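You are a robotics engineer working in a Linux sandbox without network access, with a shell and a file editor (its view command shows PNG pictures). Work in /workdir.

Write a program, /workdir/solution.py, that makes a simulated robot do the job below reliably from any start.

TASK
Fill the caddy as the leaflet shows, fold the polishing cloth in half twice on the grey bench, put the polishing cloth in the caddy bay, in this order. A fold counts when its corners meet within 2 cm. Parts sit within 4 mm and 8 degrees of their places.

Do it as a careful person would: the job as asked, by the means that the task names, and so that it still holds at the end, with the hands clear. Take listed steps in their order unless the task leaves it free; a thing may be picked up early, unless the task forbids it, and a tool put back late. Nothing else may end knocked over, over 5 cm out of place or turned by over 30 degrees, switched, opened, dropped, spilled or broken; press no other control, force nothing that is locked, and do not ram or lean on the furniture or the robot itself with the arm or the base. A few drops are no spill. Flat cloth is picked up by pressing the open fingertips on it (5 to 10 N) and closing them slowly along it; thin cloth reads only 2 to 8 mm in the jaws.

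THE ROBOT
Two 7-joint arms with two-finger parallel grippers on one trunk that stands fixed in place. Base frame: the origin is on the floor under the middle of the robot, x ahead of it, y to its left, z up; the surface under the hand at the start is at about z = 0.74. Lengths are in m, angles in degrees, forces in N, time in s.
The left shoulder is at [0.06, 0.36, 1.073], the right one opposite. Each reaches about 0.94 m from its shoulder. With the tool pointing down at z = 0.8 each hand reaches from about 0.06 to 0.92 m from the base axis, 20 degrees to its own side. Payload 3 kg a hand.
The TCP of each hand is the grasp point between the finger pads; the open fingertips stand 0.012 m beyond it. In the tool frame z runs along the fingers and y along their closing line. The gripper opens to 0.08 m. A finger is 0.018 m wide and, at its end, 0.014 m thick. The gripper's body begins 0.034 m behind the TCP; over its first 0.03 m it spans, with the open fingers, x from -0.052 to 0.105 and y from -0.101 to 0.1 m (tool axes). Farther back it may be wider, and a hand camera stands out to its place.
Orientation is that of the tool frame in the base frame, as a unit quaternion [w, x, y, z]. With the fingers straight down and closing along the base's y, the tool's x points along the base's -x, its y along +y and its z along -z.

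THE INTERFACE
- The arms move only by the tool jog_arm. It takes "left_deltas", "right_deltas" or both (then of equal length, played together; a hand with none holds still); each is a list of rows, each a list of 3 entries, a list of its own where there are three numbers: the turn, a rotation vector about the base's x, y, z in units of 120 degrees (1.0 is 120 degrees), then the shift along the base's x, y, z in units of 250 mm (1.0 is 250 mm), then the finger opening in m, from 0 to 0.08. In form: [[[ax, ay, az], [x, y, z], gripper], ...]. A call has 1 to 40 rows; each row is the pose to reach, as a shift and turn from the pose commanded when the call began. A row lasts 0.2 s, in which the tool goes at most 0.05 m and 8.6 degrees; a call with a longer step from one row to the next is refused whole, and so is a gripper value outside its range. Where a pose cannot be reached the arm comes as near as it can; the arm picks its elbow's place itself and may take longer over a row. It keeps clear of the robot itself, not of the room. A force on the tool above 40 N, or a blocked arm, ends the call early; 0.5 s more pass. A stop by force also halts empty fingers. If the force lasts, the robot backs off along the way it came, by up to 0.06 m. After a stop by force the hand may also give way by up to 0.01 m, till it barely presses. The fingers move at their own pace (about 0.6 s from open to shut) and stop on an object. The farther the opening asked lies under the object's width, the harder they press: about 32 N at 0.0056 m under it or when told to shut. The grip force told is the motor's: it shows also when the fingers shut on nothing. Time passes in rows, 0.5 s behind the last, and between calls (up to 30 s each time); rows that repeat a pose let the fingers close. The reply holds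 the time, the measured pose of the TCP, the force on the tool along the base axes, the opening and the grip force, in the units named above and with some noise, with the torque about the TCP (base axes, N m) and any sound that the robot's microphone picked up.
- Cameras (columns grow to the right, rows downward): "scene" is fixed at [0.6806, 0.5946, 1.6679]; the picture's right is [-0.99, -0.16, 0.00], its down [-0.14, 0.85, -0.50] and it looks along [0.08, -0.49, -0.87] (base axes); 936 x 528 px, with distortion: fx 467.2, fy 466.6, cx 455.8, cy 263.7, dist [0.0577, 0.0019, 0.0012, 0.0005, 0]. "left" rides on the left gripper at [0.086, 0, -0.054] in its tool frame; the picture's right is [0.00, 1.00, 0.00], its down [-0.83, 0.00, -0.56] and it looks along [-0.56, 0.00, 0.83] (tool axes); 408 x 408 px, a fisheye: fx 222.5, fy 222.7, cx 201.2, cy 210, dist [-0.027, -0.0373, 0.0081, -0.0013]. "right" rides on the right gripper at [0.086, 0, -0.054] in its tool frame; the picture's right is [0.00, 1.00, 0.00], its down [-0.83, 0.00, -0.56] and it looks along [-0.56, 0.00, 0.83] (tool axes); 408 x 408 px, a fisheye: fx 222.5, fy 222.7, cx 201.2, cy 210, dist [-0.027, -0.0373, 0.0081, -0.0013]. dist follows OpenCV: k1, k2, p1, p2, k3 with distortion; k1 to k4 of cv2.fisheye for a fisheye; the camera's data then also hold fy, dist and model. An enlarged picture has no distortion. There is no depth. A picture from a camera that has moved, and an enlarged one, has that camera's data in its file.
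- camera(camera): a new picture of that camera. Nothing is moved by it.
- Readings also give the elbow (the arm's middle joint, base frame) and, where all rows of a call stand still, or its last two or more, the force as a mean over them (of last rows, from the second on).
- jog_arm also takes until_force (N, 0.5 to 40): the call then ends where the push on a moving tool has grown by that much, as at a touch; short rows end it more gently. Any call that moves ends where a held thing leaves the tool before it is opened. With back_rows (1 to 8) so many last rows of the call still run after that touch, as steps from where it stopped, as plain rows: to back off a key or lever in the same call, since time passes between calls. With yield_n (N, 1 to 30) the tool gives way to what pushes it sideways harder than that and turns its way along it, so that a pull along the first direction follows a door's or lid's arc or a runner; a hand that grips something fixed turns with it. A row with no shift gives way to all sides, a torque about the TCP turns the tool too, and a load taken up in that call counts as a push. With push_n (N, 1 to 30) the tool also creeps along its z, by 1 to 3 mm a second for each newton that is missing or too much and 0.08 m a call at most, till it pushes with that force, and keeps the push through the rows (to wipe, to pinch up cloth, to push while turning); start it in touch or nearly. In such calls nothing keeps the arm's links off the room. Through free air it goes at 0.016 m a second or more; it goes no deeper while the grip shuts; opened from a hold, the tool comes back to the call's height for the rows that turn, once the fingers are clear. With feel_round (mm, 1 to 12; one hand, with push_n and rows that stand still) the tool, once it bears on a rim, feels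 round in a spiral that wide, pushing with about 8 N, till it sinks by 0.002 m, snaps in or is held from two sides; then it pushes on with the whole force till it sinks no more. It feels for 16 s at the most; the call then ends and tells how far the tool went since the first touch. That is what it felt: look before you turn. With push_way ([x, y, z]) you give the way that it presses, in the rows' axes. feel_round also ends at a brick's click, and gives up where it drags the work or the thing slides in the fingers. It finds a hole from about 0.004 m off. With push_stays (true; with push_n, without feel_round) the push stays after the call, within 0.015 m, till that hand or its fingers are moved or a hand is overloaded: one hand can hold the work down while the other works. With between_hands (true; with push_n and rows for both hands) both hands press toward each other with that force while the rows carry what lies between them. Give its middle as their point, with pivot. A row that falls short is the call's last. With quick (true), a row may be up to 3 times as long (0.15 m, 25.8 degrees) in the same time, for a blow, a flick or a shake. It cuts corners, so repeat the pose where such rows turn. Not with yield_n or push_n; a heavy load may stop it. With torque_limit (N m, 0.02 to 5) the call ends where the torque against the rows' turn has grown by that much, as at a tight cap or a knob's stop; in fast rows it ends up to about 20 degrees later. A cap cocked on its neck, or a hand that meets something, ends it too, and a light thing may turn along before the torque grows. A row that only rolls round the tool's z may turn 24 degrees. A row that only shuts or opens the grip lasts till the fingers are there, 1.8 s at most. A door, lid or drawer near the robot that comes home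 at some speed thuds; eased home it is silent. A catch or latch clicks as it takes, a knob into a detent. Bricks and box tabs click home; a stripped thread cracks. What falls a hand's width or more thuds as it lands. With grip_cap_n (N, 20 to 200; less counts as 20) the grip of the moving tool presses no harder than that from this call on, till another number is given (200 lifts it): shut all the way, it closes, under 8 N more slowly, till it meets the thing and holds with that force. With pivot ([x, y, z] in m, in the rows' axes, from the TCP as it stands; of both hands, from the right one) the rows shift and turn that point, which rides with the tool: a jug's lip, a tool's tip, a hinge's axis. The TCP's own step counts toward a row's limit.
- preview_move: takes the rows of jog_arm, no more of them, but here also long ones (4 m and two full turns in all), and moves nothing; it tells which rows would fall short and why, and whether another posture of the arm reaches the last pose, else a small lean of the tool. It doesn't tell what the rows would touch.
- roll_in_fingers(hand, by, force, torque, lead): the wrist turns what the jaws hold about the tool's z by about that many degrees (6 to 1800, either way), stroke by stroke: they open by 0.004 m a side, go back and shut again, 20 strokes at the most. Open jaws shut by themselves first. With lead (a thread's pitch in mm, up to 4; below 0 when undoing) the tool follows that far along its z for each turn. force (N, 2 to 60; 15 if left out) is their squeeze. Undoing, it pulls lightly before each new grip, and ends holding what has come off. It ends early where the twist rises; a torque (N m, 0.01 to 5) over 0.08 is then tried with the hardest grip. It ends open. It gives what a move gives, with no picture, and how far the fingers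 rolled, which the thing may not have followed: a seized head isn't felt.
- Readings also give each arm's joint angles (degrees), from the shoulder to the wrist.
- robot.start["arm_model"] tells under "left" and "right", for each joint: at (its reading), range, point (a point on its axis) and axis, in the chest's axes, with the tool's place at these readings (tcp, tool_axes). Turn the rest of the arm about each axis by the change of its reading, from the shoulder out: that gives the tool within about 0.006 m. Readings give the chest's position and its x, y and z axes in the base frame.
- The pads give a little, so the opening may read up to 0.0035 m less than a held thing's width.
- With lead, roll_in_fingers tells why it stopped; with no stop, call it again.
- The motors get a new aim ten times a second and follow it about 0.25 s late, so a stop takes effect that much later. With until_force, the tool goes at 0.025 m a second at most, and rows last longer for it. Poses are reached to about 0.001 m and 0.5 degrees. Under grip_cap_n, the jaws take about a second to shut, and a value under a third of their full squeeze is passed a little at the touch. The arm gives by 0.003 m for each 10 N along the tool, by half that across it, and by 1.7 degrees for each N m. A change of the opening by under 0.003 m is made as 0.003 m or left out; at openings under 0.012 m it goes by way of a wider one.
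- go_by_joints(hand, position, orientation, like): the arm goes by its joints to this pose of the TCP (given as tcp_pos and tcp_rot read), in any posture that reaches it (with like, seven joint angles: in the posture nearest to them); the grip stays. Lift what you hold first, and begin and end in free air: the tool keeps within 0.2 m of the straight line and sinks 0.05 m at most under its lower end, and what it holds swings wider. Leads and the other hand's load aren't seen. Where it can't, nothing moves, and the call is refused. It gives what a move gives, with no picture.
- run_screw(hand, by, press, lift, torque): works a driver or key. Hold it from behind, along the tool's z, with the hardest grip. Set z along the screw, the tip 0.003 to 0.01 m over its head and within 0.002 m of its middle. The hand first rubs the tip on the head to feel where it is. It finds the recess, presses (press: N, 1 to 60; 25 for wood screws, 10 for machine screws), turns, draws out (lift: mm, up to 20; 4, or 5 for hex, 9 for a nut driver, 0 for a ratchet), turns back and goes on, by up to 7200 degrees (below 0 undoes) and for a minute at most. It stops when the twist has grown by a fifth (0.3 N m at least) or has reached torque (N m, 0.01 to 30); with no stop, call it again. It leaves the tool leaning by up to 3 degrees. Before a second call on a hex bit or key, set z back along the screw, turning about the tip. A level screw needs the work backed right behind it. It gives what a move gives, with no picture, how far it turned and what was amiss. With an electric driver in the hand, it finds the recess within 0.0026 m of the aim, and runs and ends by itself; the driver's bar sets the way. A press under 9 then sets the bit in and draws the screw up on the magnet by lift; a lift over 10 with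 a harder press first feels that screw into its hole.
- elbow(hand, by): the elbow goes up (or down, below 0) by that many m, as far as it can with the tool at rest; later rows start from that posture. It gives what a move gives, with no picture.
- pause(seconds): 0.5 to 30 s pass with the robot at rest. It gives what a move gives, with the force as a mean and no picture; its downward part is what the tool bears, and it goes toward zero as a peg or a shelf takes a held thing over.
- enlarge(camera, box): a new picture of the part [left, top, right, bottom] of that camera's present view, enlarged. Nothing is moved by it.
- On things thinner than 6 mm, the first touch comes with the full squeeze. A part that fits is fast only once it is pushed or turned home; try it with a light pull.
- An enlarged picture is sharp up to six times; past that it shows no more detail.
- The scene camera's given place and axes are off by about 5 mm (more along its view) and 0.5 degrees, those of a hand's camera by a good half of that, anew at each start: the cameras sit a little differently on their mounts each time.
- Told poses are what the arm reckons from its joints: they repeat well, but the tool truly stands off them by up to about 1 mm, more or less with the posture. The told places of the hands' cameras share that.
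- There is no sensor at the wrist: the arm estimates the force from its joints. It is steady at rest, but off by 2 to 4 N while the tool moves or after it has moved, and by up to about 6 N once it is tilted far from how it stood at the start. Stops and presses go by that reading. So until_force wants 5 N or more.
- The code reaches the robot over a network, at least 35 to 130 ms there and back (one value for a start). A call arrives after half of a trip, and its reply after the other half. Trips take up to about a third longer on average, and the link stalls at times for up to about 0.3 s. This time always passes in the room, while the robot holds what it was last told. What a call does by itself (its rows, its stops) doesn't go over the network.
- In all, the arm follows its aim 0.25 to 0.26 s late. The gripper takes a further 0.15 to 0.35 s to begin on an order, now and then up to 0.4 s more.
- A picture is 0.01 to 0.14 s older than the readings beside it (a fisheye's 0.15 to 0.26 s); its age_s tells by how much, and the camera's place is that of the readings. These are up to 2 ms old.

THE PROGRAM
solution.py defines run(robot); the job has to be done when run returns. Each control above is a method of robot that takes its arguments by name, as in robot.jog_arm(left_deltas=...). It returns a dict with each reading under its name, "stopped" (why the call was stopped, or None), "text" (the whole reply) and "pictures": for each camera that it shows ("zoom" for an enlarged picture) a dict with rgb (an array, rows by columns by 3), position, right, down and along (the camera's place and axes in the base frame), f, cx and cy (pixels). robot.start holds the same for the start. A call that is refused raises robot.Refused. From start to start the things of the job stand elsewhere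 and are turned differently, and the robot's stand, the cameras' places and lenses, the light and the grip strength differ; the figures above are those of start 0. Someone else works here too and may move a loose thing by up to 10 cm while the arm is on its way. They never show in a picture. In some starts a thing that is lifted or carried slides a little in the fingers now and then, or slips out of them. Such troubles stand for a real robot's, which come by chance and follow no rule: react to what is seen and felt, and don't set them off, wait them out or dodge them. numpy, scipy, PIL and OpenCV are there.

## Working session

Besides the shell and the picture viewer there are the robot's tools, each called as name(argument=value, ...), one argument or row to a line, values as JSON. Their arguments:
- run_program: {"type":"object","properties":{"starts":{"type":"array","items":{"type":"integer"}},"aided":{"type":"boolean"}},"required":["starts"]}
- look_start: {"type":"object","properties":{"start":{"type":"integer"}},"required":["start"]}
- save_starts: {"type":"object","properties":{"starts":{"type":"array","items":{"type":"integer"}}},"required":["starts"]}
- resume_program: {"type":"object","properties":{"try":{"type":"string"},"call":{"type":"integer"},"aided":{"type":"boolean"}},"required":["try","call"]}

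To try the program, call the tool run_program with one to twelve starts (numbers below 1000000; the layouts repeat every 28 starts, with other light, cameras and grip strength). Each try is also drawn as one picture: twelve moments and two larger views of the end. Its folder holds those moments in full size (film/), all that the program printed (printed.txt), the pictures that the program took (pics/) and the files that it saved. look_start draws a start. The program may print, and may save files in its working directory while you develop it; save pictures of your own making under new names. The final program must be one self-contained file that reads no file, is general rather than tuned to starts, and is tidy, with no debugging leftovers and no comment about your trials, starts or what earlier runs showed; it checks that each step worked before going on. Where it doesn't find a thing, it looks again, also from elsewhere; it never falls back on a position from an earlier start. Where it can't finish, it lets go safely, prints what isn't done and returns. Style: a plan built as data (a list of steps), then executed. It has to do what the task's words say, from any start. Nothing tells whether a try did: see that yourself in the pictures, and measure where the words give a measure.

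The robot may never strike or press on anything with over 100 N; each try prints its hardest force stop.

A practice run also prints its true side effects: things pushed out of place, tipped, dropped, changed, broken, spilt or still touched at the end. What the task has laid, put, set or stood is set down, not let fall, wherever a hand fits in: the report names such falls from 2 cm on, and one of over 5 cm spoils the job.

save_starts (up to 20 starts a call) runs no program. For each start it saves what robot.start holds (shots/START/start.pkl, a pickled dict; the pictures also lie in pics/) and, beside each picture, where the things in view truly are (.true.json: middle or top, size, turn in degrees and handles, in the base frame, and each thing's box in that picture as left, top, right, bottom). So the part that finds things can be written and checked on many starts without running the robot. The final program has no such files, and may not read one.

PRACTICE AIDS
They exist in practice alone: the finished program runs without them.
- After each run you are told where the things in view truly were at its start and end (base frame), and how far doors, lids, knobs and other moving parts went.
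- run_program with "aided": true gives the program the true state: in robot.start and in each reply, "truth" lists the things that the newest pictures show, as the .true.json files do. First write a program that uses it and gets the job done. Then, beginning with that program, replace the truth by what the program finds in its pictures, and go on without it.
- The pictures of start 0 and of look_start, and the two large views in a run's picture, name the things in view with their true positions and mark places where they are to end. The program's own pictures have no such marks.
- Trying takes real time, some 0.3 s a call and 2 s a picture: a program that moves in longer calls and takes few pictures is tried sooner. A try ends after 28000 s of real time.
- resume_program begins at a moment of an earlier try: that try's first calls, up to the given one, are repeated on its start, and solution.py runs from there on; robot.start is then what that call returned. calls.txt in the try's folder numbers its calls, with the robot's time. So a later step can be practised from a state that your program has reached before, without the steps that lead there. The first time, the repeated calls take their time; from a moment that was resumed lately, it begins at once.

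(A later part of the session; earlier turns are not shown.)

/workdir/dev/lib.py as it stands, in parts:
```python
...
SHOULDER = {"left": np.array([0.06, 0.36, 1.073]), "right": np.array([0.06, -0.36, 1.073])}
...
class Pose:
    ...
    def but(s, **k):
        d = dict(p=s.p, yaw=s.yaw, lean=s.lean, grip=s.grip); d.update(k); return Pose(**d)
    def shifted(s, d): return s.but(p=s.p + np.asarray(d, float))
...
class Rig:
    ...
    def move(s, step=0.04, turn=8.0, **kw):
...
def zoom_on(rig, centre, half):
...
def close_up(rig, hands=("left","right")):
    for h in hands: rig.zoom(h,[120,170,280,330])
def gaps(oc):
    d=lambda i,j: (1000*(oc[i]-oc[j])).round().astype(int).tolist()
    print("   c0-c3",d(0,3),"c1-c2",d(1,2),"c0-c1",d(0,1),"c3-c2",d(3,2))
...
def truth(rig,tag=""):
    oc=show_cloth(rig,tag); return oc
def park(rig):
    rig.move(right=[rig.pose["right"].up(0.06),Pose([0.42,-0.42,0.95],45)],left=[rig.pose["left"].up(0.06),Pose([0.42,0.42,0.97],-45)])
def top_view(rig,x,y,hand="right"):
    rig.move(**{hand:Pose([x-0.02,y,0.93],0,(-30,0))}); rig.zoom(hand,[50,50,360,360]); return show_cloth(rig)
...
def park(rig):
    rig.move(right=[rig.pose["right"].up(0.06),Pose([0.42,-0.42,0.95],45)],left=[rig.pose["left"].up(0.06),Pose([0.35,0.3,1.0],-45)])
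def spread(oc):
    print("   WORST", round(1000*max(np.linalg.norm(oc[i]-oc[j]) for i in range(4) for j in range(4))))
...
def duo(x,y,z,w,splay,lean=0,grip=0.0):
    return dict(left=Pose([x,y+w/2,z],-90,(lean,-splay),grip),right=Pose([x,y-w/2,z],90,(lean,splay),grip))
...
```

View /workdir/out/a.png

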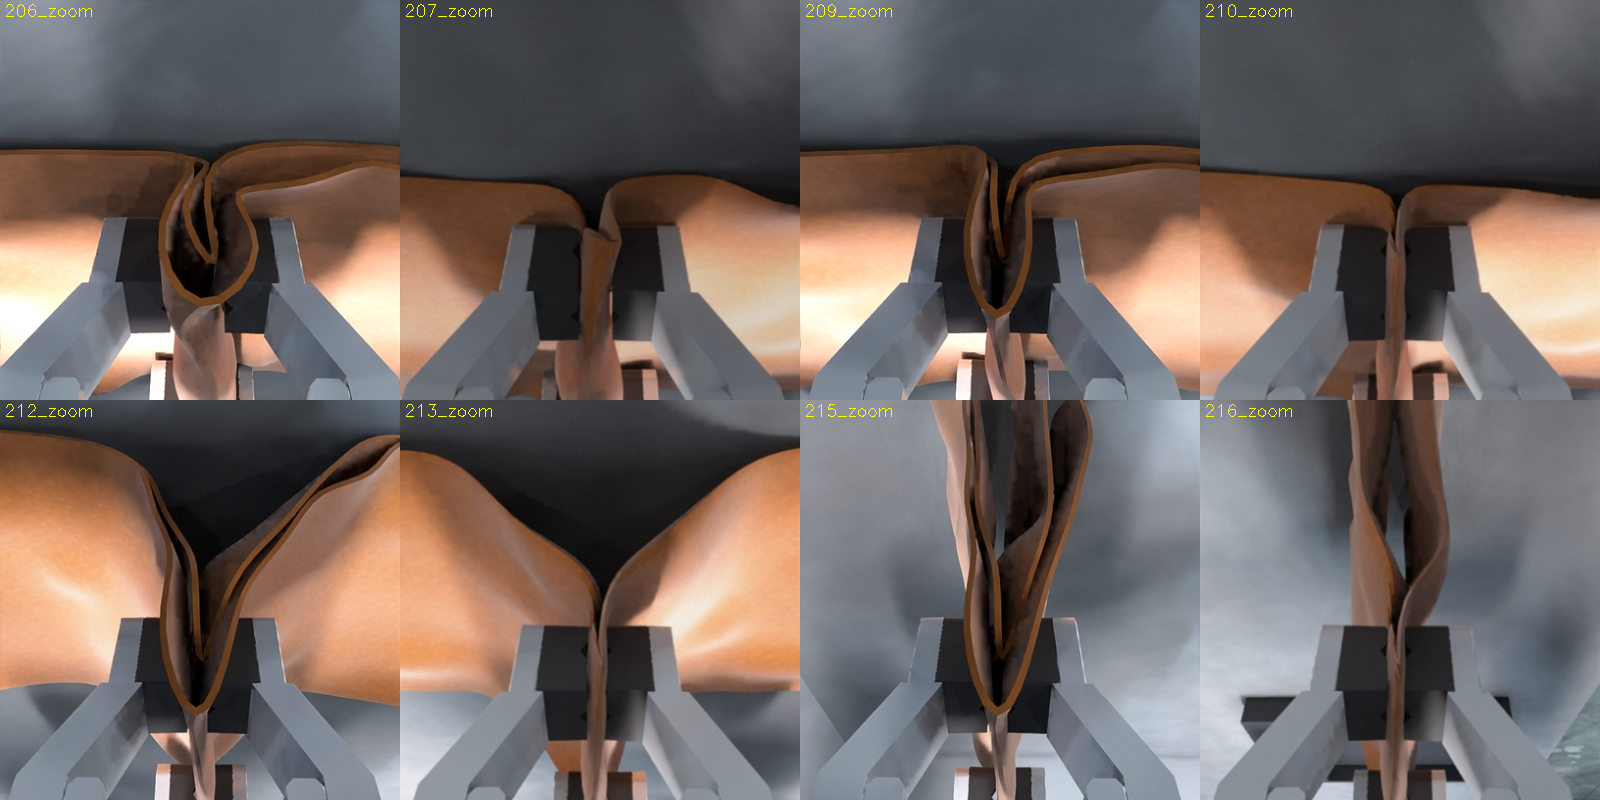

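```bash
cd /workdir; ls; ls dev runs; cat dev/lib.py
```

```text
dev
out
pics
runs
shots
solution.py
start0
dev:
e1.py
e10.py
e11.py
e12.py
e13.py
e14.py
e15.py
e16.py
e17.py
e18.py
e19.py
e2.py
e20.py
e21.py
e22.py
e23.py
e24.py
e25.py
e3.py
e4.py
e5.py
e6.py
e7.py
e8.py
e9.py
last.sh
lib.py
mk.sh
orth.py
sheet.py
tab.py
tile.py
util.py

runs:
002_start1
004_start18
005_start18
006_start17
007_start17
008_start17
009_start17
010_start17
011_start17
012_start17
013_start17
014_start17
015_start17
016_start17
017_start17
018_start17
019_start17
020_start17
021_start17
022_start17
023_start17
024_start17
025_start17
026_start17
027_start17
028_start17
029_start17
030_start17
import time, pickle
import cv2
import numpy as np
from scipy.spatial.transform import Rotation as Rot

Z0 = 0.74
DOWN = np.diag([-1.0, 1.0, -1.0])
SHOULDER = {"left": np.array([0.06, 0.36, 1.073]), "right": np.array([0.06, -0.36, 1.073])}
def unit(v):
    v = np.asarray(v, float); return v / max(np.linalg.norm(v), 1e-9)
def heading(a): return np.array([np.cos(np.radians(a)), np.sin(np.radians(a))])
def angle_of(v): return np.degrees(np.arctan2(v[1], v[0]))
def wrap(a): return (a + 180) % 360 - 180
def at(xy, z): return np.array([xy[0], xy[1], z], float)

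class Pose:
    def __init__(s, p, yaw=0.0, lean=(0, 0), grip=0.08):
        s.p = np.array(p, float); s.yaw = float(yaw); s.lean = np.array(lean, float); s.grip = float(grip)
    def but(s, **k):
        d = dict(p=s.p, yaw=s.yaw, lean=s.lean, grip=s.grip); d.update(k); return Pose(**d)
    def shifted(s, d): return s.but(p=s.p + np.asarray(d, float))
    def up(s, dz): return s.shifted([0, 0, dz])
    @property
    def R(s):
        return (Rot.from_rotvec([s.lean[1], -s.lean[0], 0], degrees=True) * Rot.from_euler("z", s.yaw, degrees=True)).as_matrix() @ DOWN
    def toward(s, o, t):
        return Pose(s.p + (o.p - s.p) * t, s.yaw + (o.yaw - s.yaw) * t, s.lean + (o.lean - s.lean) * t, o.grip)
    def __repr__(s): return f"Pose({s.p.round(4).tolist()}, {s.yaw:.1f}, {s.lean.round(1).tolist()}, {s.grip:.3f})"

def pose_from(p, quat, yaw_near, grip):
    R = Rot.from_quat(np.roll(quat, -1)).as_matrix()
    z = R[:, 2]
    lean = unit(z[:2]) * np.degrees(np.arccos(np.clip(-z[2], -1, 1)))
    M = Rot.from_rotvec([lean[1], -lean[0], 0], degrees=True).as_matrix().T @ R @ DOWN.T
    yaw = np.degrees(np.arctan2(M[1, 0], M[0, 0]))
    return Pose(p, yaw_near + wrap(yaw - yaw_near), lean, grip)

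def stretch(hand, pose):
    z = pose.R[:, 2]; w = pose.p - 0.207 * z; d = SHOULDER[hand] - w
    return np.linalg.norm(d - 0.088 * unit(d - z * (d @ z)))

class Rig:
    def __init__(s, robot):
        s.robot = robot; s.last = robot.start; s.pose = {}; s.verbose = True
        for h in SHOULDER:
            az = angle_of(np.array(s.last[h + "_tcp_pos"]) - SHOULDER[h]); q7 = s.last[h + "_joint angles"][6]
            s.pose[h] = pose_from(s.last[h + "_tcp_pos"], s.last[h + "_tcp_rot"], az + (q7 if h == "left" else -q7), 0.08 if s.last[h + "_grip_width"] > 0.075 else 0.0 if s.last[h+"_gripper_force"]>3 else s.last[h+"_grip_width"])
    def measured(s, h):
        return pose_from(s.last[h + "_tcp_pos"], s.last[h + "_tcp_rot"], s.pose[h].yaw, s.pose[h].grip)
    def play(s, rows, **kw):
        n = len(next(iter(rows.values()))); i = 0
        while i < n:
            j = i + 1
            while j < min(n, i + 40) and all(abs(r[j].yaw - s.pose[h].yaw) < 150 for h, r in rows.items()): j += 1
            args = {}
            for h, r in rows.items():
                b = s.pose[h]
                args[h + "_deltas"] = [[(Rot.from_matrix(q.R @ b.R.T).as_rotvec(degrees=True) / 120).tolist(), ((q.p - b.p) / 0.25).tolist(), float(q.grip)] for q in r[i:j]]
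            t0=time.time()
            s.last = s.robot.jog_arm(**args, **kw)
            off = False
            if s.last.get('truth'): s.truth = s.last['truth']
            for h, r in rows.items():
                s.pose[h] = r[j - 1]
                m = s.measured(h)
                if s.last["stopped"] or "push_n" in kw or np.linalg.norm(m.p - s.pose[h].p) > 0.005:
                    if not s.last["stopped"] and "push_n" not in kw: print("   OFF", h, (m.p - s.pose[h].p).round(4))
                    s.pose[h] = m; off = True
            if s.verbose:
                extra = [l for l in s.last["text"].split("\n") if not l.startswith(("t:", "left_", "right_", "chest", "left joints", "right joints", "stopped"))]
                print(f"  t={s.last['t']} real {time.time()-t0:.1f} rows {j-i}", kw or "", " | ".join(f"{h[0]} {s.last[h+'_tcp_pos']} F{s.last[h+'_force']} w{s.last[h+'_grip_width']} g{s.last[h+'_gripper_force']}" for h in rows), (s.last["stopped"] or "")[:200], extra or "")
            if s.last["stopped"]: return False
            i = j
        return True
    def move(s, step=0.04, turn=8.0, **kw):
        paths = {h: kw.pop(h) for h in SHOULDER if h in kw}
        paths = {h: p if isinstance(p, list) else [p] for h, p in paths.items()}
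        rows = {h: [] for h in paths}; cur = {h: s.pose[h] for h in paths}
        for k in range(max(map(len, paths.values()))):
            goal = {h: p[min(k, len(p) - 1)] for h, p in paths.items()}
            n = max(1, *[int(np.ceil(max(np.linalg.norm(goal[h].p - cur[h].p) / step, (abs(goal[h].yaw - cur[h].yaw) + np.linalg.norm(goal[h].lean - cur[h].lean)) / turn) - 1e-6)) for h in paths])
            for h in paths: rows[h] += [cur[h].toward(goal[h], (i + 1) / n) for i in range(n)]
            cur = goal
        return s.play(rows, **kw)
    def look(s, cam):
        r = s.robot.camera(camera=cam); s.truth = r.get("truth"); return r["pictures"][cam]
    def zoom(s, cam, box):
        r = s.robot.enlarge(camera=cam, box=[int(b) for b in box]); s.truth = r.get("truth"); return r["pictures"]["zoom"]
    def thing(s, name):
        return next((t for t in (s.truth or []) if t["name"] == name), None)

def project(pic, P):
    d = np.asarray(P, float) - pic["position"]
    x, y, z = d @ pic["right"], d @ pic["down"], d @ pic["along"]
    if pic.get("model") == "fisheye":
        r = np.maximum(np.hypot(x, y), 1e-9); th = np.arctan2(r, z); k = pic["dist"]
        th = np.minimum(th, 1.3); t2 = th * th
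        g = th * (1 + t2 * (k[0] + t2 * (k[1] + t2 * (k[2] + t2 * k[3])))) / r
        u, v = x * g, y * g
    else:
        z = np.maximum(z, 1e-3); u, v = x / z, y / z
        if "dist" in pic:
            k1, k2, p1, p2, k3 = pic["dist"]; r2 = u * u + v * v; g = 1 + r2 * (k1 + r2 * (k2 + r2 * k3))
            u, v = u * g + 2 * p1 * u * v + p2 * (r2 + 2 * u * u), v * g + p1 * (r2 + 2 * v * v) + 2 * p2 * u * v
    return np.stack([pic["f"] * u + pic["cx"], pic.get("fy", pic["f"]) * v + pic["cy"]], -1)

def zoom_on(rig, centre, half):
    pic = rig.robot.start["pictures"]["scene"] if "scene" in rig.robot.start.get("pictures", {}) else None
    if pic is None:
        if not hasattr(rig, "scene"): rig.scene = rig.look("scene")
        pic = rig.scene
    c = np.array(centre); h = np.array(half) * np.ones(3)
    uv = project(pic, [c + h * [a, b, d] for a in (-1, 1) for b in (-1, 1) for d in (-1, 1)])
    lo, hi = np.maximum(uv.min(0), 0), np.minimum(uv.max(0), [936, 528])
    return rig.zoom("scene", [*lo, *hi])

def show_cloth(rig, tag=""):
    c = rig.thing("polishing cloth")
    if c is None: print(tag, "no cloth truth"); return None
    oc = np.array(c["own_corners"])
    print(tag, "CLOTH", (oc*1000).round().astype(int).tolist(), "top", c["top_z"], "open", c["lies_open"], "sides", (1000*np.linalg.norm(oc - np.roll(oc, -1, 0), axis=1)).round(), "diag", (1000*np.linalg.norm(oc[:2]-oc[2:],axis=1)).round())
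    return oc

def pinch(rig, hand, xy, yaw, lean=(0, 0), opening=0.035, force=7, approach=True):
    g = Pose(at(xy, Z0 + 0.012), yaw, lean, opening)
    if approach: rig.move(**{hand: [g.up(0.07), g.up(0.012)]})
    rig.play({hand: [rig.pose[hand]] * 6}, push_n=force)
    p = rig.pose[hand]
    n = int(np.ceil(opening / 0.005))
    rig.play({hand: [p.but(grip=opening * (1 - (i + 1) / n)) for i in range(n)] + [p.but(grip=0)] * 4}, push_n=force)

def pinch2(rig, poses, force=7):
    rig.move(**{h: [g.up(0.05), g.up(0.006)] for h, g in poses.items()})
    rig.play({h: [rig.pose[h]] * 5 for h in poses}, push_n=force)
    rig.play({h: [rig.pose[h].but(grip=0)] * 2 for h in poses}, push_n=force, grip_cap_n=60)
def close_up(rig, hands=("left","right")):
    for h in hands: rig.zoom(h,[120,170,280,330])
def gaps(oc):
    d=lambda i,j: (1000*(oc[i]-oc[j])).round().astype(int).tolist()
    print("   c0-c3",d(0,3),"c1-c2",d(1,2),"c0-c1",d(0,1),"c3-c2",d(3,2))
def pair(a,b,fa,grip=0.0,lean=0.0):
    return dict(left=Pose(a,fa-90,heading(fa)*lean,grip),right=Pose(b,fa+90,heading(fa)*lean,grip))
def carry(rig,pts,w,y,**k):
    P=[pair([p[0],y+w/2,p[1]],[p[0],y-w/2,p[1]],0,0.0,p[2] if len(p)>2 else 0) for p in pts]
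    return rig.move(left=[p["left"] for p in P],right=[p["right"] for p in P],**k)
def truth(rig,tag=""):
    oc=show_cloth(rig,tag); return oc
def park(rig):
    rig.move(right=[rig.pose["right"].up(0.06),Pose([0.42,-0.42,0.95],45)],left=[rig.pose["left"].up(0.06),Pose([0.42,0.42,0.97],-45)])
def top_view(rig,x,y,hand="right"):
    rig.move(**{hand:Pose([x-0.02,y,0.93],0,(-30,0))}); rig.zoom(hand,[50,50,360,360]); return show_cloth(rig)
def pinch3(rig, poses, force=7, rate=0.008):
    rig.move(**{h: [g.up(0.05), g.up(0.004)] for h, g in poses.items()})
    rig.play({h: [rig.pose[h]] * 5 for h in poses}, push_n=force, grip_cap_n=200)
    o=max(g.grip for g in poses.values()); n=int(np.ceil(o/rate))
    rig.play({h: [rig.pose[h].but(grip=g.grip*(1-(i+1)/n)) for i in range(n)]+[rig.pose[h].but(grip=0)]*3 for h,g in poses.items()}, push_n=force)
def park(rig):
    rig.move(right=[rig.pose["right"].up(0.06),Pose([0.42,-0.42,0.95],45)],left=[rig.pose["left"].up(0.06),Pose([0.35,0.3,1.0],-45)])
def spread(oc):
    print("   WORST", round(1000*max(np.linalg.norm(oc[i]-oc[j]) for i in range(4) for j in range(4))))
def preview(rig,**paths):
    args={}
    for h,r in paths.items():
        b=rig.pose[h]; args[h+"_deltas"]=[[(Rot.from_matrix(q.R @ b.R.T).as_rotvec(degrees=True) / 120).tolist(), ((q.p - b.p) / 0.25).tolist(), float(q.grip)] for q in r]
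    try: return rig.robot.preview_move(**args)["text"]
    except Exception as e: return repr(e)
def duo(x,y,z,w,splay,lean=0,grip=0.0):
    return dict(left=Pose([x,y+w/2,z],-90,(lean,-splay),grip),right=Pose([x,y-w/2,z],90,(lean,splay),grip))
def pinch4(rig, poses, force=7, rate=0.008):
    rig.move(**{h: [g.up(0.004)] for h, g in poses.items()},step=0.02)
    rig.play({h: [rig.pose[h]] * 5 for h in poses}, push_n=force)
    o=max(g.grip for g in poses.values()); n=int(np.ceil(o/rate))
    rig.play({h: [rig.pose[h].but(grip=g.grip*(1-(i+1)/n)) for i in range(n)] for h,g in poses.items()}, push_n=force)
    rig.play({h: [rig.pose[h].up(0.002).but(grip=0)]*3 for h in poses})
def pinch5(rig, poses, force=7, n=8):
    rig.move(**{h: [g.up(0.004)] for h, g in poses.items()},step=0.02)
    rig.play({h: [rig.pose[h]] * 5 for h in poses}, push_n=force)
    rig.play({h: [rig.pose[h].shifted(rig.pose[h].R[:,0]*0.0004*(i%2)).but(grip=g.grip*(1-(i+1)/n)) for i in range(n)] for h,g in poses.items()}, push_n=force)
    close_up(rig,poses)
    rig.play({h: [rig.pose[h].up(0.003).but(grip=0)]*3 for h in poses})
```

```bash
cd /workdir; for f in dev/e2.py dev/e3.py dev/e4.py dev/e16.py dev/e17.py dev/e18.py dev/e20.py dev/e25.py dev/mk.sh dev/last.sh dev/tile.py dev/util.py; do echo "=== $f"; cat $f; done
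```

```text
=== dev/e2.py

ITEMS=[("pocket spray",0.066,-0.066),("swab tube",0.064,0.0037),("dusting brush",0.056,0.0677)]
def items(rig):
    T={t["name"]:t for t in rig.robot.start["truth"]}
    front=T["grey bench"]["top"][0]-0.4
    cad=T["care caddy"]; psi=cad["yaw"]
    rig.move(left=Pose([0.45,0.35,0.95]),right=Pose([0.5,-0.3,0.95]))
    for name,h,u in ITEMS:
        p=T[name]["centre"]; relay=np.array([front+0.07,0.0])
        g=Pose(at(p,Z0+h),0,grip=0.06)
        rig.move(right=[g.up(0.1)]); rig.look("right")
        rig.move(right=[g,g])
        rig.move(right=g.but(grip=0.0)); g=g.but(grip=0.0)
        rig.look("right")
        s=g.but(p=at(relay,Z0+h))
        rig.move(right=[g.up(0.1),s.up(0.1),s.up(0.005)])
        rig.move(right=s.up(-0.004),until_force=6,step=0.002)
        rig.move(right=rig.pose["right"].but(grip=0.06))
        rig.move(right=[rig.pose["right"].up(0.08),Pose([0.45,-0.3,0.92])])
        hole=np.array(cad["centre"][:2])+heading(psi)*u+heading(psi+90)*0.0988
        yaw=wrap(psi+180+55)-55
        g=Pose(at(relay,Z0+h),-45,grip=0.06)
        rig.move(left=[g.up(0.1)]); rig.look("left")
        rig.move(left=[g,g]); g=g.but(grip=0.0); rig.move(left=g)
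        s=Pose(at(hole,Z0+h+0.004),yaw,grip=0)
        rig.move(left=[g.up(0.11),s.up(0.11),s.up(0.026)]); rig.look("left"); print(rig.thing(name),hole)
        ok=rig.move(left=s.up(-0.003),until_force=6,step=0.003)
        if rig.pose["left"].p[2]>s.p[2]+0.008:
            rig.play({"left":[rig.pose["left"]]*3},push_n=8,feel_round=4)
            rig.move(left=rig.pose["left"].but(p=at(rig.pose["left"].p,s.p[2]-0.003)),until_force=6,step=0.003)
        rig.move(left=rig.pose["left"].but(grip=0.05))
        rig.move(left=[rig.pose["left"].up(0.1),Pose([0.45,0.35,0.95])])
def run(robot):
    rig=Rig(robot); items(rig); rig.look("scene")
=== dev/e3.py

def run(robot):
    rig = Rig(robot); rig.truth = robot.start["truth"]
    oc = show_cloth(rig)
    rig.move(left=Pose([0.45,0.4,0.95]))
    pinch(rig,"right",oc[2,:2]+[0.008,0.012],20)
    rig.zoom("right",[100,150,300,350]); show_cloth(rig)
    rig.move(right=rig.pose["right"].up(0.02)); rig.zoom("right",[100,150,300,350]); oc=show_cloth(rig)
    rig.move(right=rig.pose["right"].shifted([-0.02,-0.06,0.02])); rig.look("right"); oc=show_cloth(rig)
    pinch(rig,"left",oc[3,:2]+heading(215)*0.025,-55)
    rig.zoom("left",[100,150,300,350]); show_cloth(rig)
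    rig.move(left=rig.pose["left"].up(0.02)); rig.zoom("left",[100,150,300,350]); oc=show_cloth(rig)
    L,R=rig.pose["left"],rig.pose["right"]
    for w,z in ((0.22,0.95),(0.24,1.10),(0.27,1.10)):
        rig.move(left=L.but(p=[0.55,-0.05+w/2,z],yaw=-45),right=R.but(p=[0.55,-0.05-w/2,z],yaw=45))
        rig.look("scene"); show_cloth(rig)
=== dev/e4.py

def run(robot):
    rig = Rig(robot); rig.truth = robot.start["truth"]
    oc = show_cloth(rig); print(rig.pose)
    L,R=rig.pose["left"],rig.pose["right"]
    def both(x,z,w=0.26,y=-0.05): return dict(left=L.but(p=[x,y+w/2,z]),right=R.but(p=[x,y-w/2,z]))
    rig.move(**both(0.34,1.06),step=0.03); rig.look("scene"); show_cloth(rig)
    rig.move(**both(0.50,0.87),step=0.02); rig.look("scene"); show_cloth(rig)
    rig.move(**both(0.62,0.78),step=0.02); rig.look("scene"); show_cloth(rig)
    rig.move(**both(0.66,0.757),step=0.02); rig.look("scene"); show_cloth(rig)
    L,R=rig.pose["left"],rig.pose["right"]
    rig.move(left=L.but(grip=0.035),right=R.but(grip=0.035)); show_cloth(rig)
    L,R=rig.pose["left"],rig.pose["right"]
    rig.move(left=[L.up(0.1),Pose([0.5,-0.05,0.95],0,(-30,0))],right=[R.up(0.1),Pose([0.45,-0.4,0.95])]); rig.look("scene"); rig.look("left");show_cloth(rig)
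=== dev/e16.py

def run(robot):
    rig = Rig(robot); rig.truth = robot.start["truth"]; front=0.338; y=-0.05
    oc=truth(rig)
    a,b=oc[0,:2],oc[1,:2]; e=unit(a-b); f=np.array([e[1],-e[0]]); fa=angle_of(f)
    P=pair(at(a-e*0.018+f*0.033,Z0+0.014),at(b+e*0.018+f*0.033,Z0+0.014),fa,0.042); w=np.linalg.norm(a-b)-0.036
    pinch2(rig,P); close_up(rig); truth(rig)
    if min(rig.last[h+"_grip_width"] for h in SHOULDER)<0.001: return
    rig.move(**{h:p.but(grip=0).up(0.04) for h,p in P.items()},step=0.02)
    carry(rig,[(front+0.2,1.0),(front+0.36,1.05)],w,y,step=0.03); close_up(rig); truth(rig)
    carry(rig,[(front+0.20,0.86),(front+0.09,0.785)],w,y,step=0.025); close_up(rig); truth(rig)
    carry(rig,[(front+0.10,0.758)],w,y,step=0.01)
    rig.play({h:[rig.pose[h]]*3 for h in SHOULDER},push_n=4); close_up(rig); truth(rig)
    rig.play({h:[rig.pose[h].shifted([-0.005*k,0,0]).but(grip=min(0.05,0.01*k)) for k in range(1,9)] for h in SHOULDER},push_n=4); close_up(rig); truth(rig)
    park(rig); top_view(rig,front+0.17,y)
=== dev/e17.py

def run(robot):
    rig = Rig(robot); rig.truth = robot.start["truth"]; front=0.338; y=-0.05
    oc=truth(rig); rig.move(right=Pose([0.45,-0.3,0.9],45))
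    a,b=(oc[0,:2]+oc[3,:2])/2,(oc[1,:2]+oc[2,:2])/2; e=unit(a-b); f=np.array([e[1],-e[0]]); fa=angle_of(f)
    P=pair(at(a-e*0.02,Z0+0.014),at(b+e*0.02,Z0+0.014),fa,0.044); w=np.linalg.norm(a-b)-0.04
    pinch2(rig,P); close_up(rig); truth(rig)
    if min(rig.last[h+"_grip_width"] for h in SHOULDER)<0.001: return
    rig.move(**{h:p.but(grip=0).up(0.04) for h,p in P.items()},step=0.02)
    carry(rig,[(front+0.19,0.90)],w,y,step=0.02); close_up(rig); gaps(truth(rig))
    carry(rig,[(front+0.19,0.885),(front+0.11,0.80),(front+0.06,0.762)],w,y,step=0.02); close_up(rig); gaps(truth(rig))
    rig.move(**{h:rig.pose[h].but(grip=0.03) for h in SHOULDER}); close_up(rig); gaps(truth(rig))
    park(rig); oc=top_view(rig,front+0.10,y); gaps(oc)
    rig.move(right=Pose([0.42,-0.42,0.95],45))
    m=(oc[0,:2]+oc[3,:2]+oc[1,:2]+oc[2,:2])/4; e=unit(oc[0,:2]+oc[3,:2]-oc[1,:2]-oc[2,:2]); f=np.array([e[1],-e[0]]); fa=angle_of(f)
    L=Pose(at(m-f*0.072,Z0+0.015),fa,grip=0.05)
    pinch2(rig,dict(left=L)); close_up(rig,["left"]); gaps(truth(rig))
    L=L.but(grip=0)
    rig.move(left=L.up(0.15),step=0.02); zoom_on(rig,[0.45,-0.05,0.83],[0.1,0.1,0.1]); rig.look("left"); gaps(truth(rig))
    rig.move(left=[L.up(0.13),L.shifted(at(e*0.08,0.045)),L.shifted(at(e*0.13,0.01))],step=0.02); rig.look("left"); gaps(truth(rig))
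    rig.move(left=rig.pose["left"].but(grip=0.03)); park(rig); gaps(top_view(rig,front+0.10,y+0.06));  zoom_on(rig,[0.45,0.02,0.74],[0.1,0.1,0.01])
=== dev/e18.py

def run(robot):
    rig = Rig(robot); rig.truth = robot.start["truth"]; front=0.338; y=-0.05
    w=np.linalg.norm(rig.pose["left"].p-rig.pose["right"].p); print(w, rig.pose)
    carry(rig,[(front-0.03,0.90),(front-0.03,0.785)],w,y,step=0.03); gaps(truth(rig))
    carry(rig,[(front+0.0,0.77),(front+0.07,0.765)],w,y,step=0.02); close_up(rig,["left"]); gaps(truth(rig))
    carry(rig,[(front+0.16,0.765)],w,y,step=0.02); close_up(rig,["left"]); gaps(truth(rig))
    carry(rig,[(front+0.19,0.772,-25)],w,y,step=0.02); close_up(rig); gaps(truth(rig))
    rig.move(**{h:rig.pose[h].but(grip=0.012) for h in SHOULDER}); close_up(rig,["left"]); gaps(truth(rig))
    rig.move(**{h:rig.pose[h].shifted([0.025,0,0.008]) for h in SHOULDER},step=0.01); close_up(rig); gaps(truth(rig))
    park(rig); oc=top_view(rig,front+0.10,y); gaps(oc); rig.move(right=Pose([0.42,-0.42,0.95],45)); zoom_on(rig,[front+0.11,y,0.74],[0.1,0.17,0.01])
=== dev/e20.py

def run(robot):
    rig = Rig(robot); rig.truth = robot.start["truth"]; front=0.338; y=-0.05
    oc=truth(rig)
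    m=oc[:,:2].mean(0); e=unit(oc[0,:2]+oc[3,:2]-oc[1,:2]-oc[2,:2]); f=np.array([e[1],-e[0]]); fa=angle_of(f)
    L=Pose(at(m+f*0.07,Z0+0.018),fa,grip=0.08)
    rig.move(left=[L.up(0.05),L]); rig.play({"left":[L]*4},push_n=5)
    z=rig.pose["left"].p[2]
    rig.move(left=Pose([front+0.18,y,z],-90,grip=0.08),turn=6,push_n=5); gaps(truth(rig))
    rig.move(left=[rig.pose["left"].up(0.05),Pose([front+0.16,y,0.93],0,(-30,0))]); rig.zoom("left",[50,50,360,360]); gaps(truth(rig))
    rig.move(**duo(front+0.18,y,0.85,0.22,0,grip=0.05))
    for w in (0.105,0.115):
        for sp in (0,5,10,15,20):
            D=duo(front+0.18,y,0.76,w,sp,grip=0.05); print(w,sp,preview(rig,left=[D["left"]],right=[D["right"]]).replace("\n"," ")[:300])
=== dev/e25.py

def run(robot):
    rig = Rig(robot); rig.truth = robot.start["truth"]; front=0.338
    x=0.516; y=-0.0505; w=0.10; sp=10
    P=duo(x,y,Z0+0.016,w,sp,grip=0.078)
    rig.move(**{h:p.up(0.02) for h,p in P.items()})
    pinch5(rig,P,n=12); close_up(rig); gaps(truth(rig))
    rig.move(**duo(x,y,0.80,w,sp),step=0.015); close_up(rig); gaps(truth(rig))
    def go(pts,**k):
        P=[duo(p[0],y,p[1],w,sp,p[2] if len(p)>2 else 0) for p in pts]; rig.move(left=[p["left"] for p in P],right=[p["right"] for p in P],**k)
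    go([(x,0.89)],step=0.02); close_up(rig); gaps(truth(rig))
=== dev/mk.sh
#!/bin/bash
cat /workdir/dev/lib.py "$@" > /workdir/solution.py; python3 -c "import ast;ast.parse(open('/workdir/solution.py').read())"
=== dev/last.sh
#!/bin/bash
# last.sh n cols width [run]
R=${4:-$(ls -d /workdir/runs/* | tail -1)}
python3 /workdir/dev/tile.py /workdir/out/a.png $2 $3 $(ls $R/pics/*.png | grep -v "/000_" | tail -$1); echo $R; tail -1 $R/calls.txt
=== dev/tile.py
import sys,cv2,numpy as np
# tile.py out cols width files...
out,cols,w=sys.argv[1],int(sys.argv[2]),int(sys.argv[3])
ims=[]
for f in sys.argv[4:]:
    im=cv2.imread(f); h=int(im.shape[0]*w/im.shape[1]); im=cv2.resize(im,(w,h),interpolation=cv2.INTER_AREA if w<im.shape[1] else cv2.INTER_CUBIC)
    cv2.putText(im,f.split('/')[-1][:-4],(4,16),0,0.55,(0,255,255),1); ims.append(im)
rows=[]
for i in range(0,len(ims),cols):
    r=ims[i:i+cols]; H=max(a.shape[0] for a in r)
    r=[np.pad(a,((0,H-a.shape[0]),(0,0),(0,0))) for a in r]+[np.zeros((H,w,3),np.uint8)]*(cols-len(r))
    rows.append(np.hstack(r))
cv2.imwrite(out,np.vstack(rows))
=== dev/util.py
import json,cv2,numpy as np,sys,glob,pickle
sys.path.insert(0,'/workdir/dev')
from lib import project
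def load(f):
    f=f[:-4] if f.endswith('.png') else f
    d=json.load(open(f+'.json'))
    d={k:(np.array(v) if isinstance(v,list) else v) for k,v in d.items()}
    d['rgb']=cv2.imread(f+'.png')[:,:,::-1].copy(); return d
def ortho(pic,c,half,z,res=0.001,yaw=0):
    n=int(2*half/res); g=(np.arange(n)-(n-1)/2)*res
    U,V=np.meshgrid(g,g); a=np.radians(yaw)
    X=c[0]+U*np.cos(a)+V*np.sin(a); Y=c[1]+U*np.sin(a)-V*np.cos(a)
    uv=project(pic,np.stack([X,Y,np.full_like(X,z)],-1)).astype(np.float32)
    return cv2.remap(pic['rgb'],uv[...,0],uv[...,1],cv2.INTER_CUBIC)
```

```bash
cd /workdir; cat > dev/e26.py <<'EOF'

def run(robot):
    rig = Rig(robot); rig.truth = robot.start["truth"]; front=0.338
    x=0.516; y=-0.0505; w=0.10; sp=10
    def go(pts,**k):
        P=[duo(p[0],y,p[1],w,sp,p[2] if len(p)>2 else 0) for p in pts]; rig.move(left=[p["left"] for p in P],right=[p["right"] for p in P],**k)
    gaps(truth(rig))
    go([(x,0.92),(front-0.03,0.92),(front-0.03,0.785)],step=0.03); gaps(truth(rig))
    go([(front+0.0,0.77),(front+0.07,0.765)],step=0.02); close_up(rig,["left"]); gaps(truth(rig))
    go([(front+0.16,0.765)],step=0.02); close_up(rig,["left"]); gaps(truth(rig))
    go([(front+0.19,0.772,-20)],step=0.02); close_up(rig); gaps(truth(rig))
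    rig.move(**{h:rig.pose[h].but(grip=0.014) for h in SHOULDER}); close_up(rig,["left"]); gaps(truth(rig))
    rig.move(**{h:rig.pose[h].shifted([0.025,0,0.008]) for h in SHOULDER},step=0.01); close_up(rig); gaps(truth(rig))
    park(rig); oc=top_view(rig,front+0.10,y); gaps(oc); spread(oc); rig.move(right=Pose([0.42,-0.42,0.95],45)); zoom_on(rig,[front+0.11,y,0.74],[0.1,0.12,0.01])
EOF
dev/mk.sh dev/e26.py
```

```text
(no output)
```

resume_program(
  try="030_start17",
  call=175,
  aided=true,
)

```text
start 17: the program ran to its end; ended at 332 s after 19 calls; force stops 0; side effects: none; picture: runs/031_start17/film.png
truly, at the start (base frame, m): care caddy middle [0.539, 0.36, 0.752], turned -89.0 degrees; pocket spray middle [0.538, -0.225, 0.789], turned -90.0 degrees; swab tube middle [0.63, -0.202, 0.776], turned -96.0 degrees; dusting brush middle [0.442, -0.206, 0.781], turned -87.0 degrees; polishing cloth middle [0.541, 0.036, 0.755], its own corners [[0.573, 0.102, 0.746], [0.51, 0.059, 0.741], [0.499, -0.083, 0.741], [0.645, 0.063, 0.741]], 25% lying open; grey bench top [0.738, 0.125, 0.74], turned -90.0 degrees; caddy bay top [0.511, 0.359, 0.744], turned -89.0 degrees
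truly, at the end (base frame, m): care caddy middle [0.537, 0.359, 0.752], turned -89.0 degrees; pocket spray middle [0.633, 0.427, 0.793], turned 57.0 degrees; swab tube middle [0.635, 0.356, 0.78], turned 35.0 degrees; dusting brush middle [0.636, 0.293, 0.785], turned 50.0 degrees; polishing cloth middle [0.507, -0.062, 0.744], its own corners [[0.44, 0.008, 0.741], [0.435, 0.001, 0.747], [0.432, 0.001, 0.745], [0.424, -0.003, 0.745]], 27% lying open; grey bench top [0.738, 0.125, 0.74], turned -90.0 degrees; caddy bay top [0.509, 0.359, 0.744], turned -89.0 degrees
[[323, 22, 656], [305, 18, 654], [312, 15, 651], [322, 17, 644]] top 0.8 open 0.07 sides [19.  8. 12. 13.] diag [14. 20.]
   c0-c3 [1, 5, 12] c1-c2 [-7, 3, 3] c0-c1 [18, 4, 2] c3-c2 [10, 2, -7]
  t=311.2 real 6.5 rows 6  l [0.4089, -0.0005, 0.7664] F[0.3, -1.3, 2.0] w0.0043 g22.9 | r [0.4079, -0.1009, 0.7663] F[-0.6, 2.3, -0.8] w0.0032 g22.5  
 CLOTH [[313, 29, 727], [303, 26, 733], [303, 25, 729], [301, 20, 716]] top 0.781 open 0.21 sides [12.  4. 14. 19.] diag [11. 18.]
   c0-c3 [12, 9, 11] c1-c2 [0, 1, 4] c0-c1 [10, 3, -6] c3-c2 [-2, -5, -13]
  t=312.8 real 7.3 rows 5  l [0.4987, -0.0004, 0.7665] F[0.9, -3.1, 3.6] w0.0043 g22.7 | r [0.4981, -0.1011, 0.7658] F[-0.2, 3.6, -0.3] w0.0032 g23.1  
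 CLOTH [[397, 30, 741], [389, 25, 747], [388, 25, 745], [380, 21, 745]] top 0.781 open 0.22 sides [11.  2.  9. 20.] diag [11. 10.]
   c0-c3 [17, 9, -4] c1-c2 [1, 0, 2] c0-c1 [8, 5, -6] c3-c2 [-8, -4, 0]
  t=314.1 real 7.5 rows 3  l [0.5278, -0.0003, 0.7716] F[1.6, -2.0, 1.5] w0.0043 g22.8 | r [0.5287, -0.1009, 0.772] F[0.8, 2.9, -1.4] w0.0032 g23.3  
 CLOTH [[422, 30, 741], [414, 25, 747], [413, 25, 745], [406, 21, 745]] top 0.786 open 0.23 sides [11.  2.  8. 19.] diag [11.  9.]
   c0-c3 [16, 9, -4] c1-c2 [1, 0, 2] c0-c1 [8, 5, -6] c3-c2 [-7, -4, 0]
  t=319.8 real 17.1 rows 1  l [0.5283, -0.0002, 0.7724] F[1.0, -0.5, 0.1] w0.0143 g0.1 | r [0.5285, -0.1009, 0.772] F[0.8, 0.4, -1.4] w0.0143 g0.1  
 CLOTH [[422, 30, 741], [414, 25, 747], [413, 25, 745], [405, 21, 745]] top 0.785 open 0.24 sides [11.  2.  9. 20.] diag [11. 10.]
   c0-c3 [17, 9, -4] c1-c2 [1, 0, 2] c0-c1 [8, 5, -6] c3-c2 [-8, -4, 0]
  t=321.1 real 4.7 rows 3  l [0.5534, 0.0005, 0.7801] F[0.1, -0.6, 0.4] w0.0143 g0.0 | r [0.5536, -0.1008, 0.78] F[1.7, 0.0, -1.1] w0.0143 g0.2  
 CLOTH [[429, 18, 741], [421, 13, 747], [420, 12, 745], [413, 8, 745]] top 0.781 open 0.25 sides [11.  2.  8. 19.] diag [12. 10.]
   c0-c3 [16, 10, -4] c1-c2 [1, 1, 2] c0-c1 [8, 5, -6] c3-c2 [-7, -4, 0]
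  t=324.9 real 5.4 rows 12  l [0.3513, 0.3005, 1.0004] F[0.7, -0.2, 2.1] w0.08 g0.0 | r [0.4211, -0.4212, 0.9505] F[1.8, 0.0, -1.4] w0.0798 g0.1  
  t=328.3 real 2.4 rows 10  r [0.4179, -0.0519, 0.9304] F[1.8, 0.1, -0.3] w0.0798 g0.0  
 CLOTH [[440, 8, 741], [435, 1, 747], [432, 1, 745], [424, -3, 745]] top 0.759 open 0.27 sides [10.  4.  9. 20.] diag [11. 12.]
   c0-c3 [16, 11, -4] c1-c2 [3, 0, 2] c0-c1 [5, 7, -6] c3-c2 [-8, -4, 0]
   WORST 20
  t=331.7 real 2.4 rows 10  r [0.4208, -0.4204, 0.9501] F[1.5, -0.2, -1.4] w0.0798 g0.1
```

```bash
cd /workdir; dev/last.sh 9 3 420; grep -v "^  t=" $(ls -d runs/* | tail -1)/printed.txt | cut -c1-220
```

```text
/workdir/runs/031_start17
194 331.8 s enlarge
 CLOTH [[534, 22, 759], [501, 17, 756], [507, 14, 752], [528, 17, 746]] top 0.902 open 0.08 sides [34.  8. 22. 15.] diag [29. 29.]
   c0-c3 [6, 5, 13] c1-c2 [-6, 3, 4] c0-c1 [33, 5, 3] c3-c2 [21, 3, -6]
 CLOTH [[323, 22, 656], [305, 18, 654], [312, 15, 651], [322, 17, 644]] top 0.8 open 0.07 sides [19.  8. 12. 13.] diag [14. 20.]
   c0-c3 [1, 5, 12] c1-c2 [-7, 3, 3] c0-c1 [18, 4, 2] c3-c2 [10, 2, -7]
 CLOTH [[313, 29, 727], [303, 26, 733], [303, 25, 729], [301, 20, 716]] top 0.781 open 0.21 sides [12.  4. 14. 19.] diag [11. 18.]
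   c0-c3 [12, 9, 11] c1-c2 [0, 1, 4] c0-c1 [10, 3, -6] c3-c2 [-2, -5, -13]
 CLOTH [[397, 30, 741], [389, 25, 747], [388, 25, 745], [380, 21, 745]] top 0.781 open 0.22 sides [11.  2.  9. 20.] diag [11. 10.]
   c0-c3 [17, 9, -4] c1-c2 [1, 0, 2] c0-c1 [8, 5, -6] c3-c2 [-8, -4, 0]
 CLOTH [[422, 30, 741], [414, 25, 747], [413, 25, 745], [406, 21, 745]] top 0.786 open 0.23 sides [11.  2.  8. 19.] diag [11.  9.]
   c0-c3 [16, 9, -4] c1-c2 [1, 0, 2] c0-c1 [8, 5, -6] c3-c2 [-7, -4, 0]
 CLOTH [[422, 30, 741], [414, 25, 747], [413, 25, 745], [405, 21, 745]] top 0.785 open 0.24 sides [11.  2.  9. 20.] diag [11. 10.]
   c0-c3 [17, 9, -4] c1-c2 [1, 0, 2] c0-c1 [8, 5, -6] c3-c2 [-8, -4, 0]
 CLOTH [[429, 18, 741], [421, 13, 747], [420, 12, 745], [413, 8, 745]] top 0.781 open 0.25 sides [11.  2.  8. 19.] diag [12. 10.]
   c0-c3 [16, 10, -4] c1-c2 [1, 1, 2] c0-c1 [8, 5, -6] c3-c2 [-7, -4, 0]
 CLOTH [[440, 8, 741], [435, 1, 747], [432, 1, 745], [424, -3, 745]] top 0.759 open 0.27 sides [10.  4.  9. 20.] diag [11. 12.]
   c0-c3 [16, 11, -4] c1-c2 [3, 0, 2] c0-c1 [5, 7, -6] c3-c2 [-8, -4, 0]
   WORST 20
```

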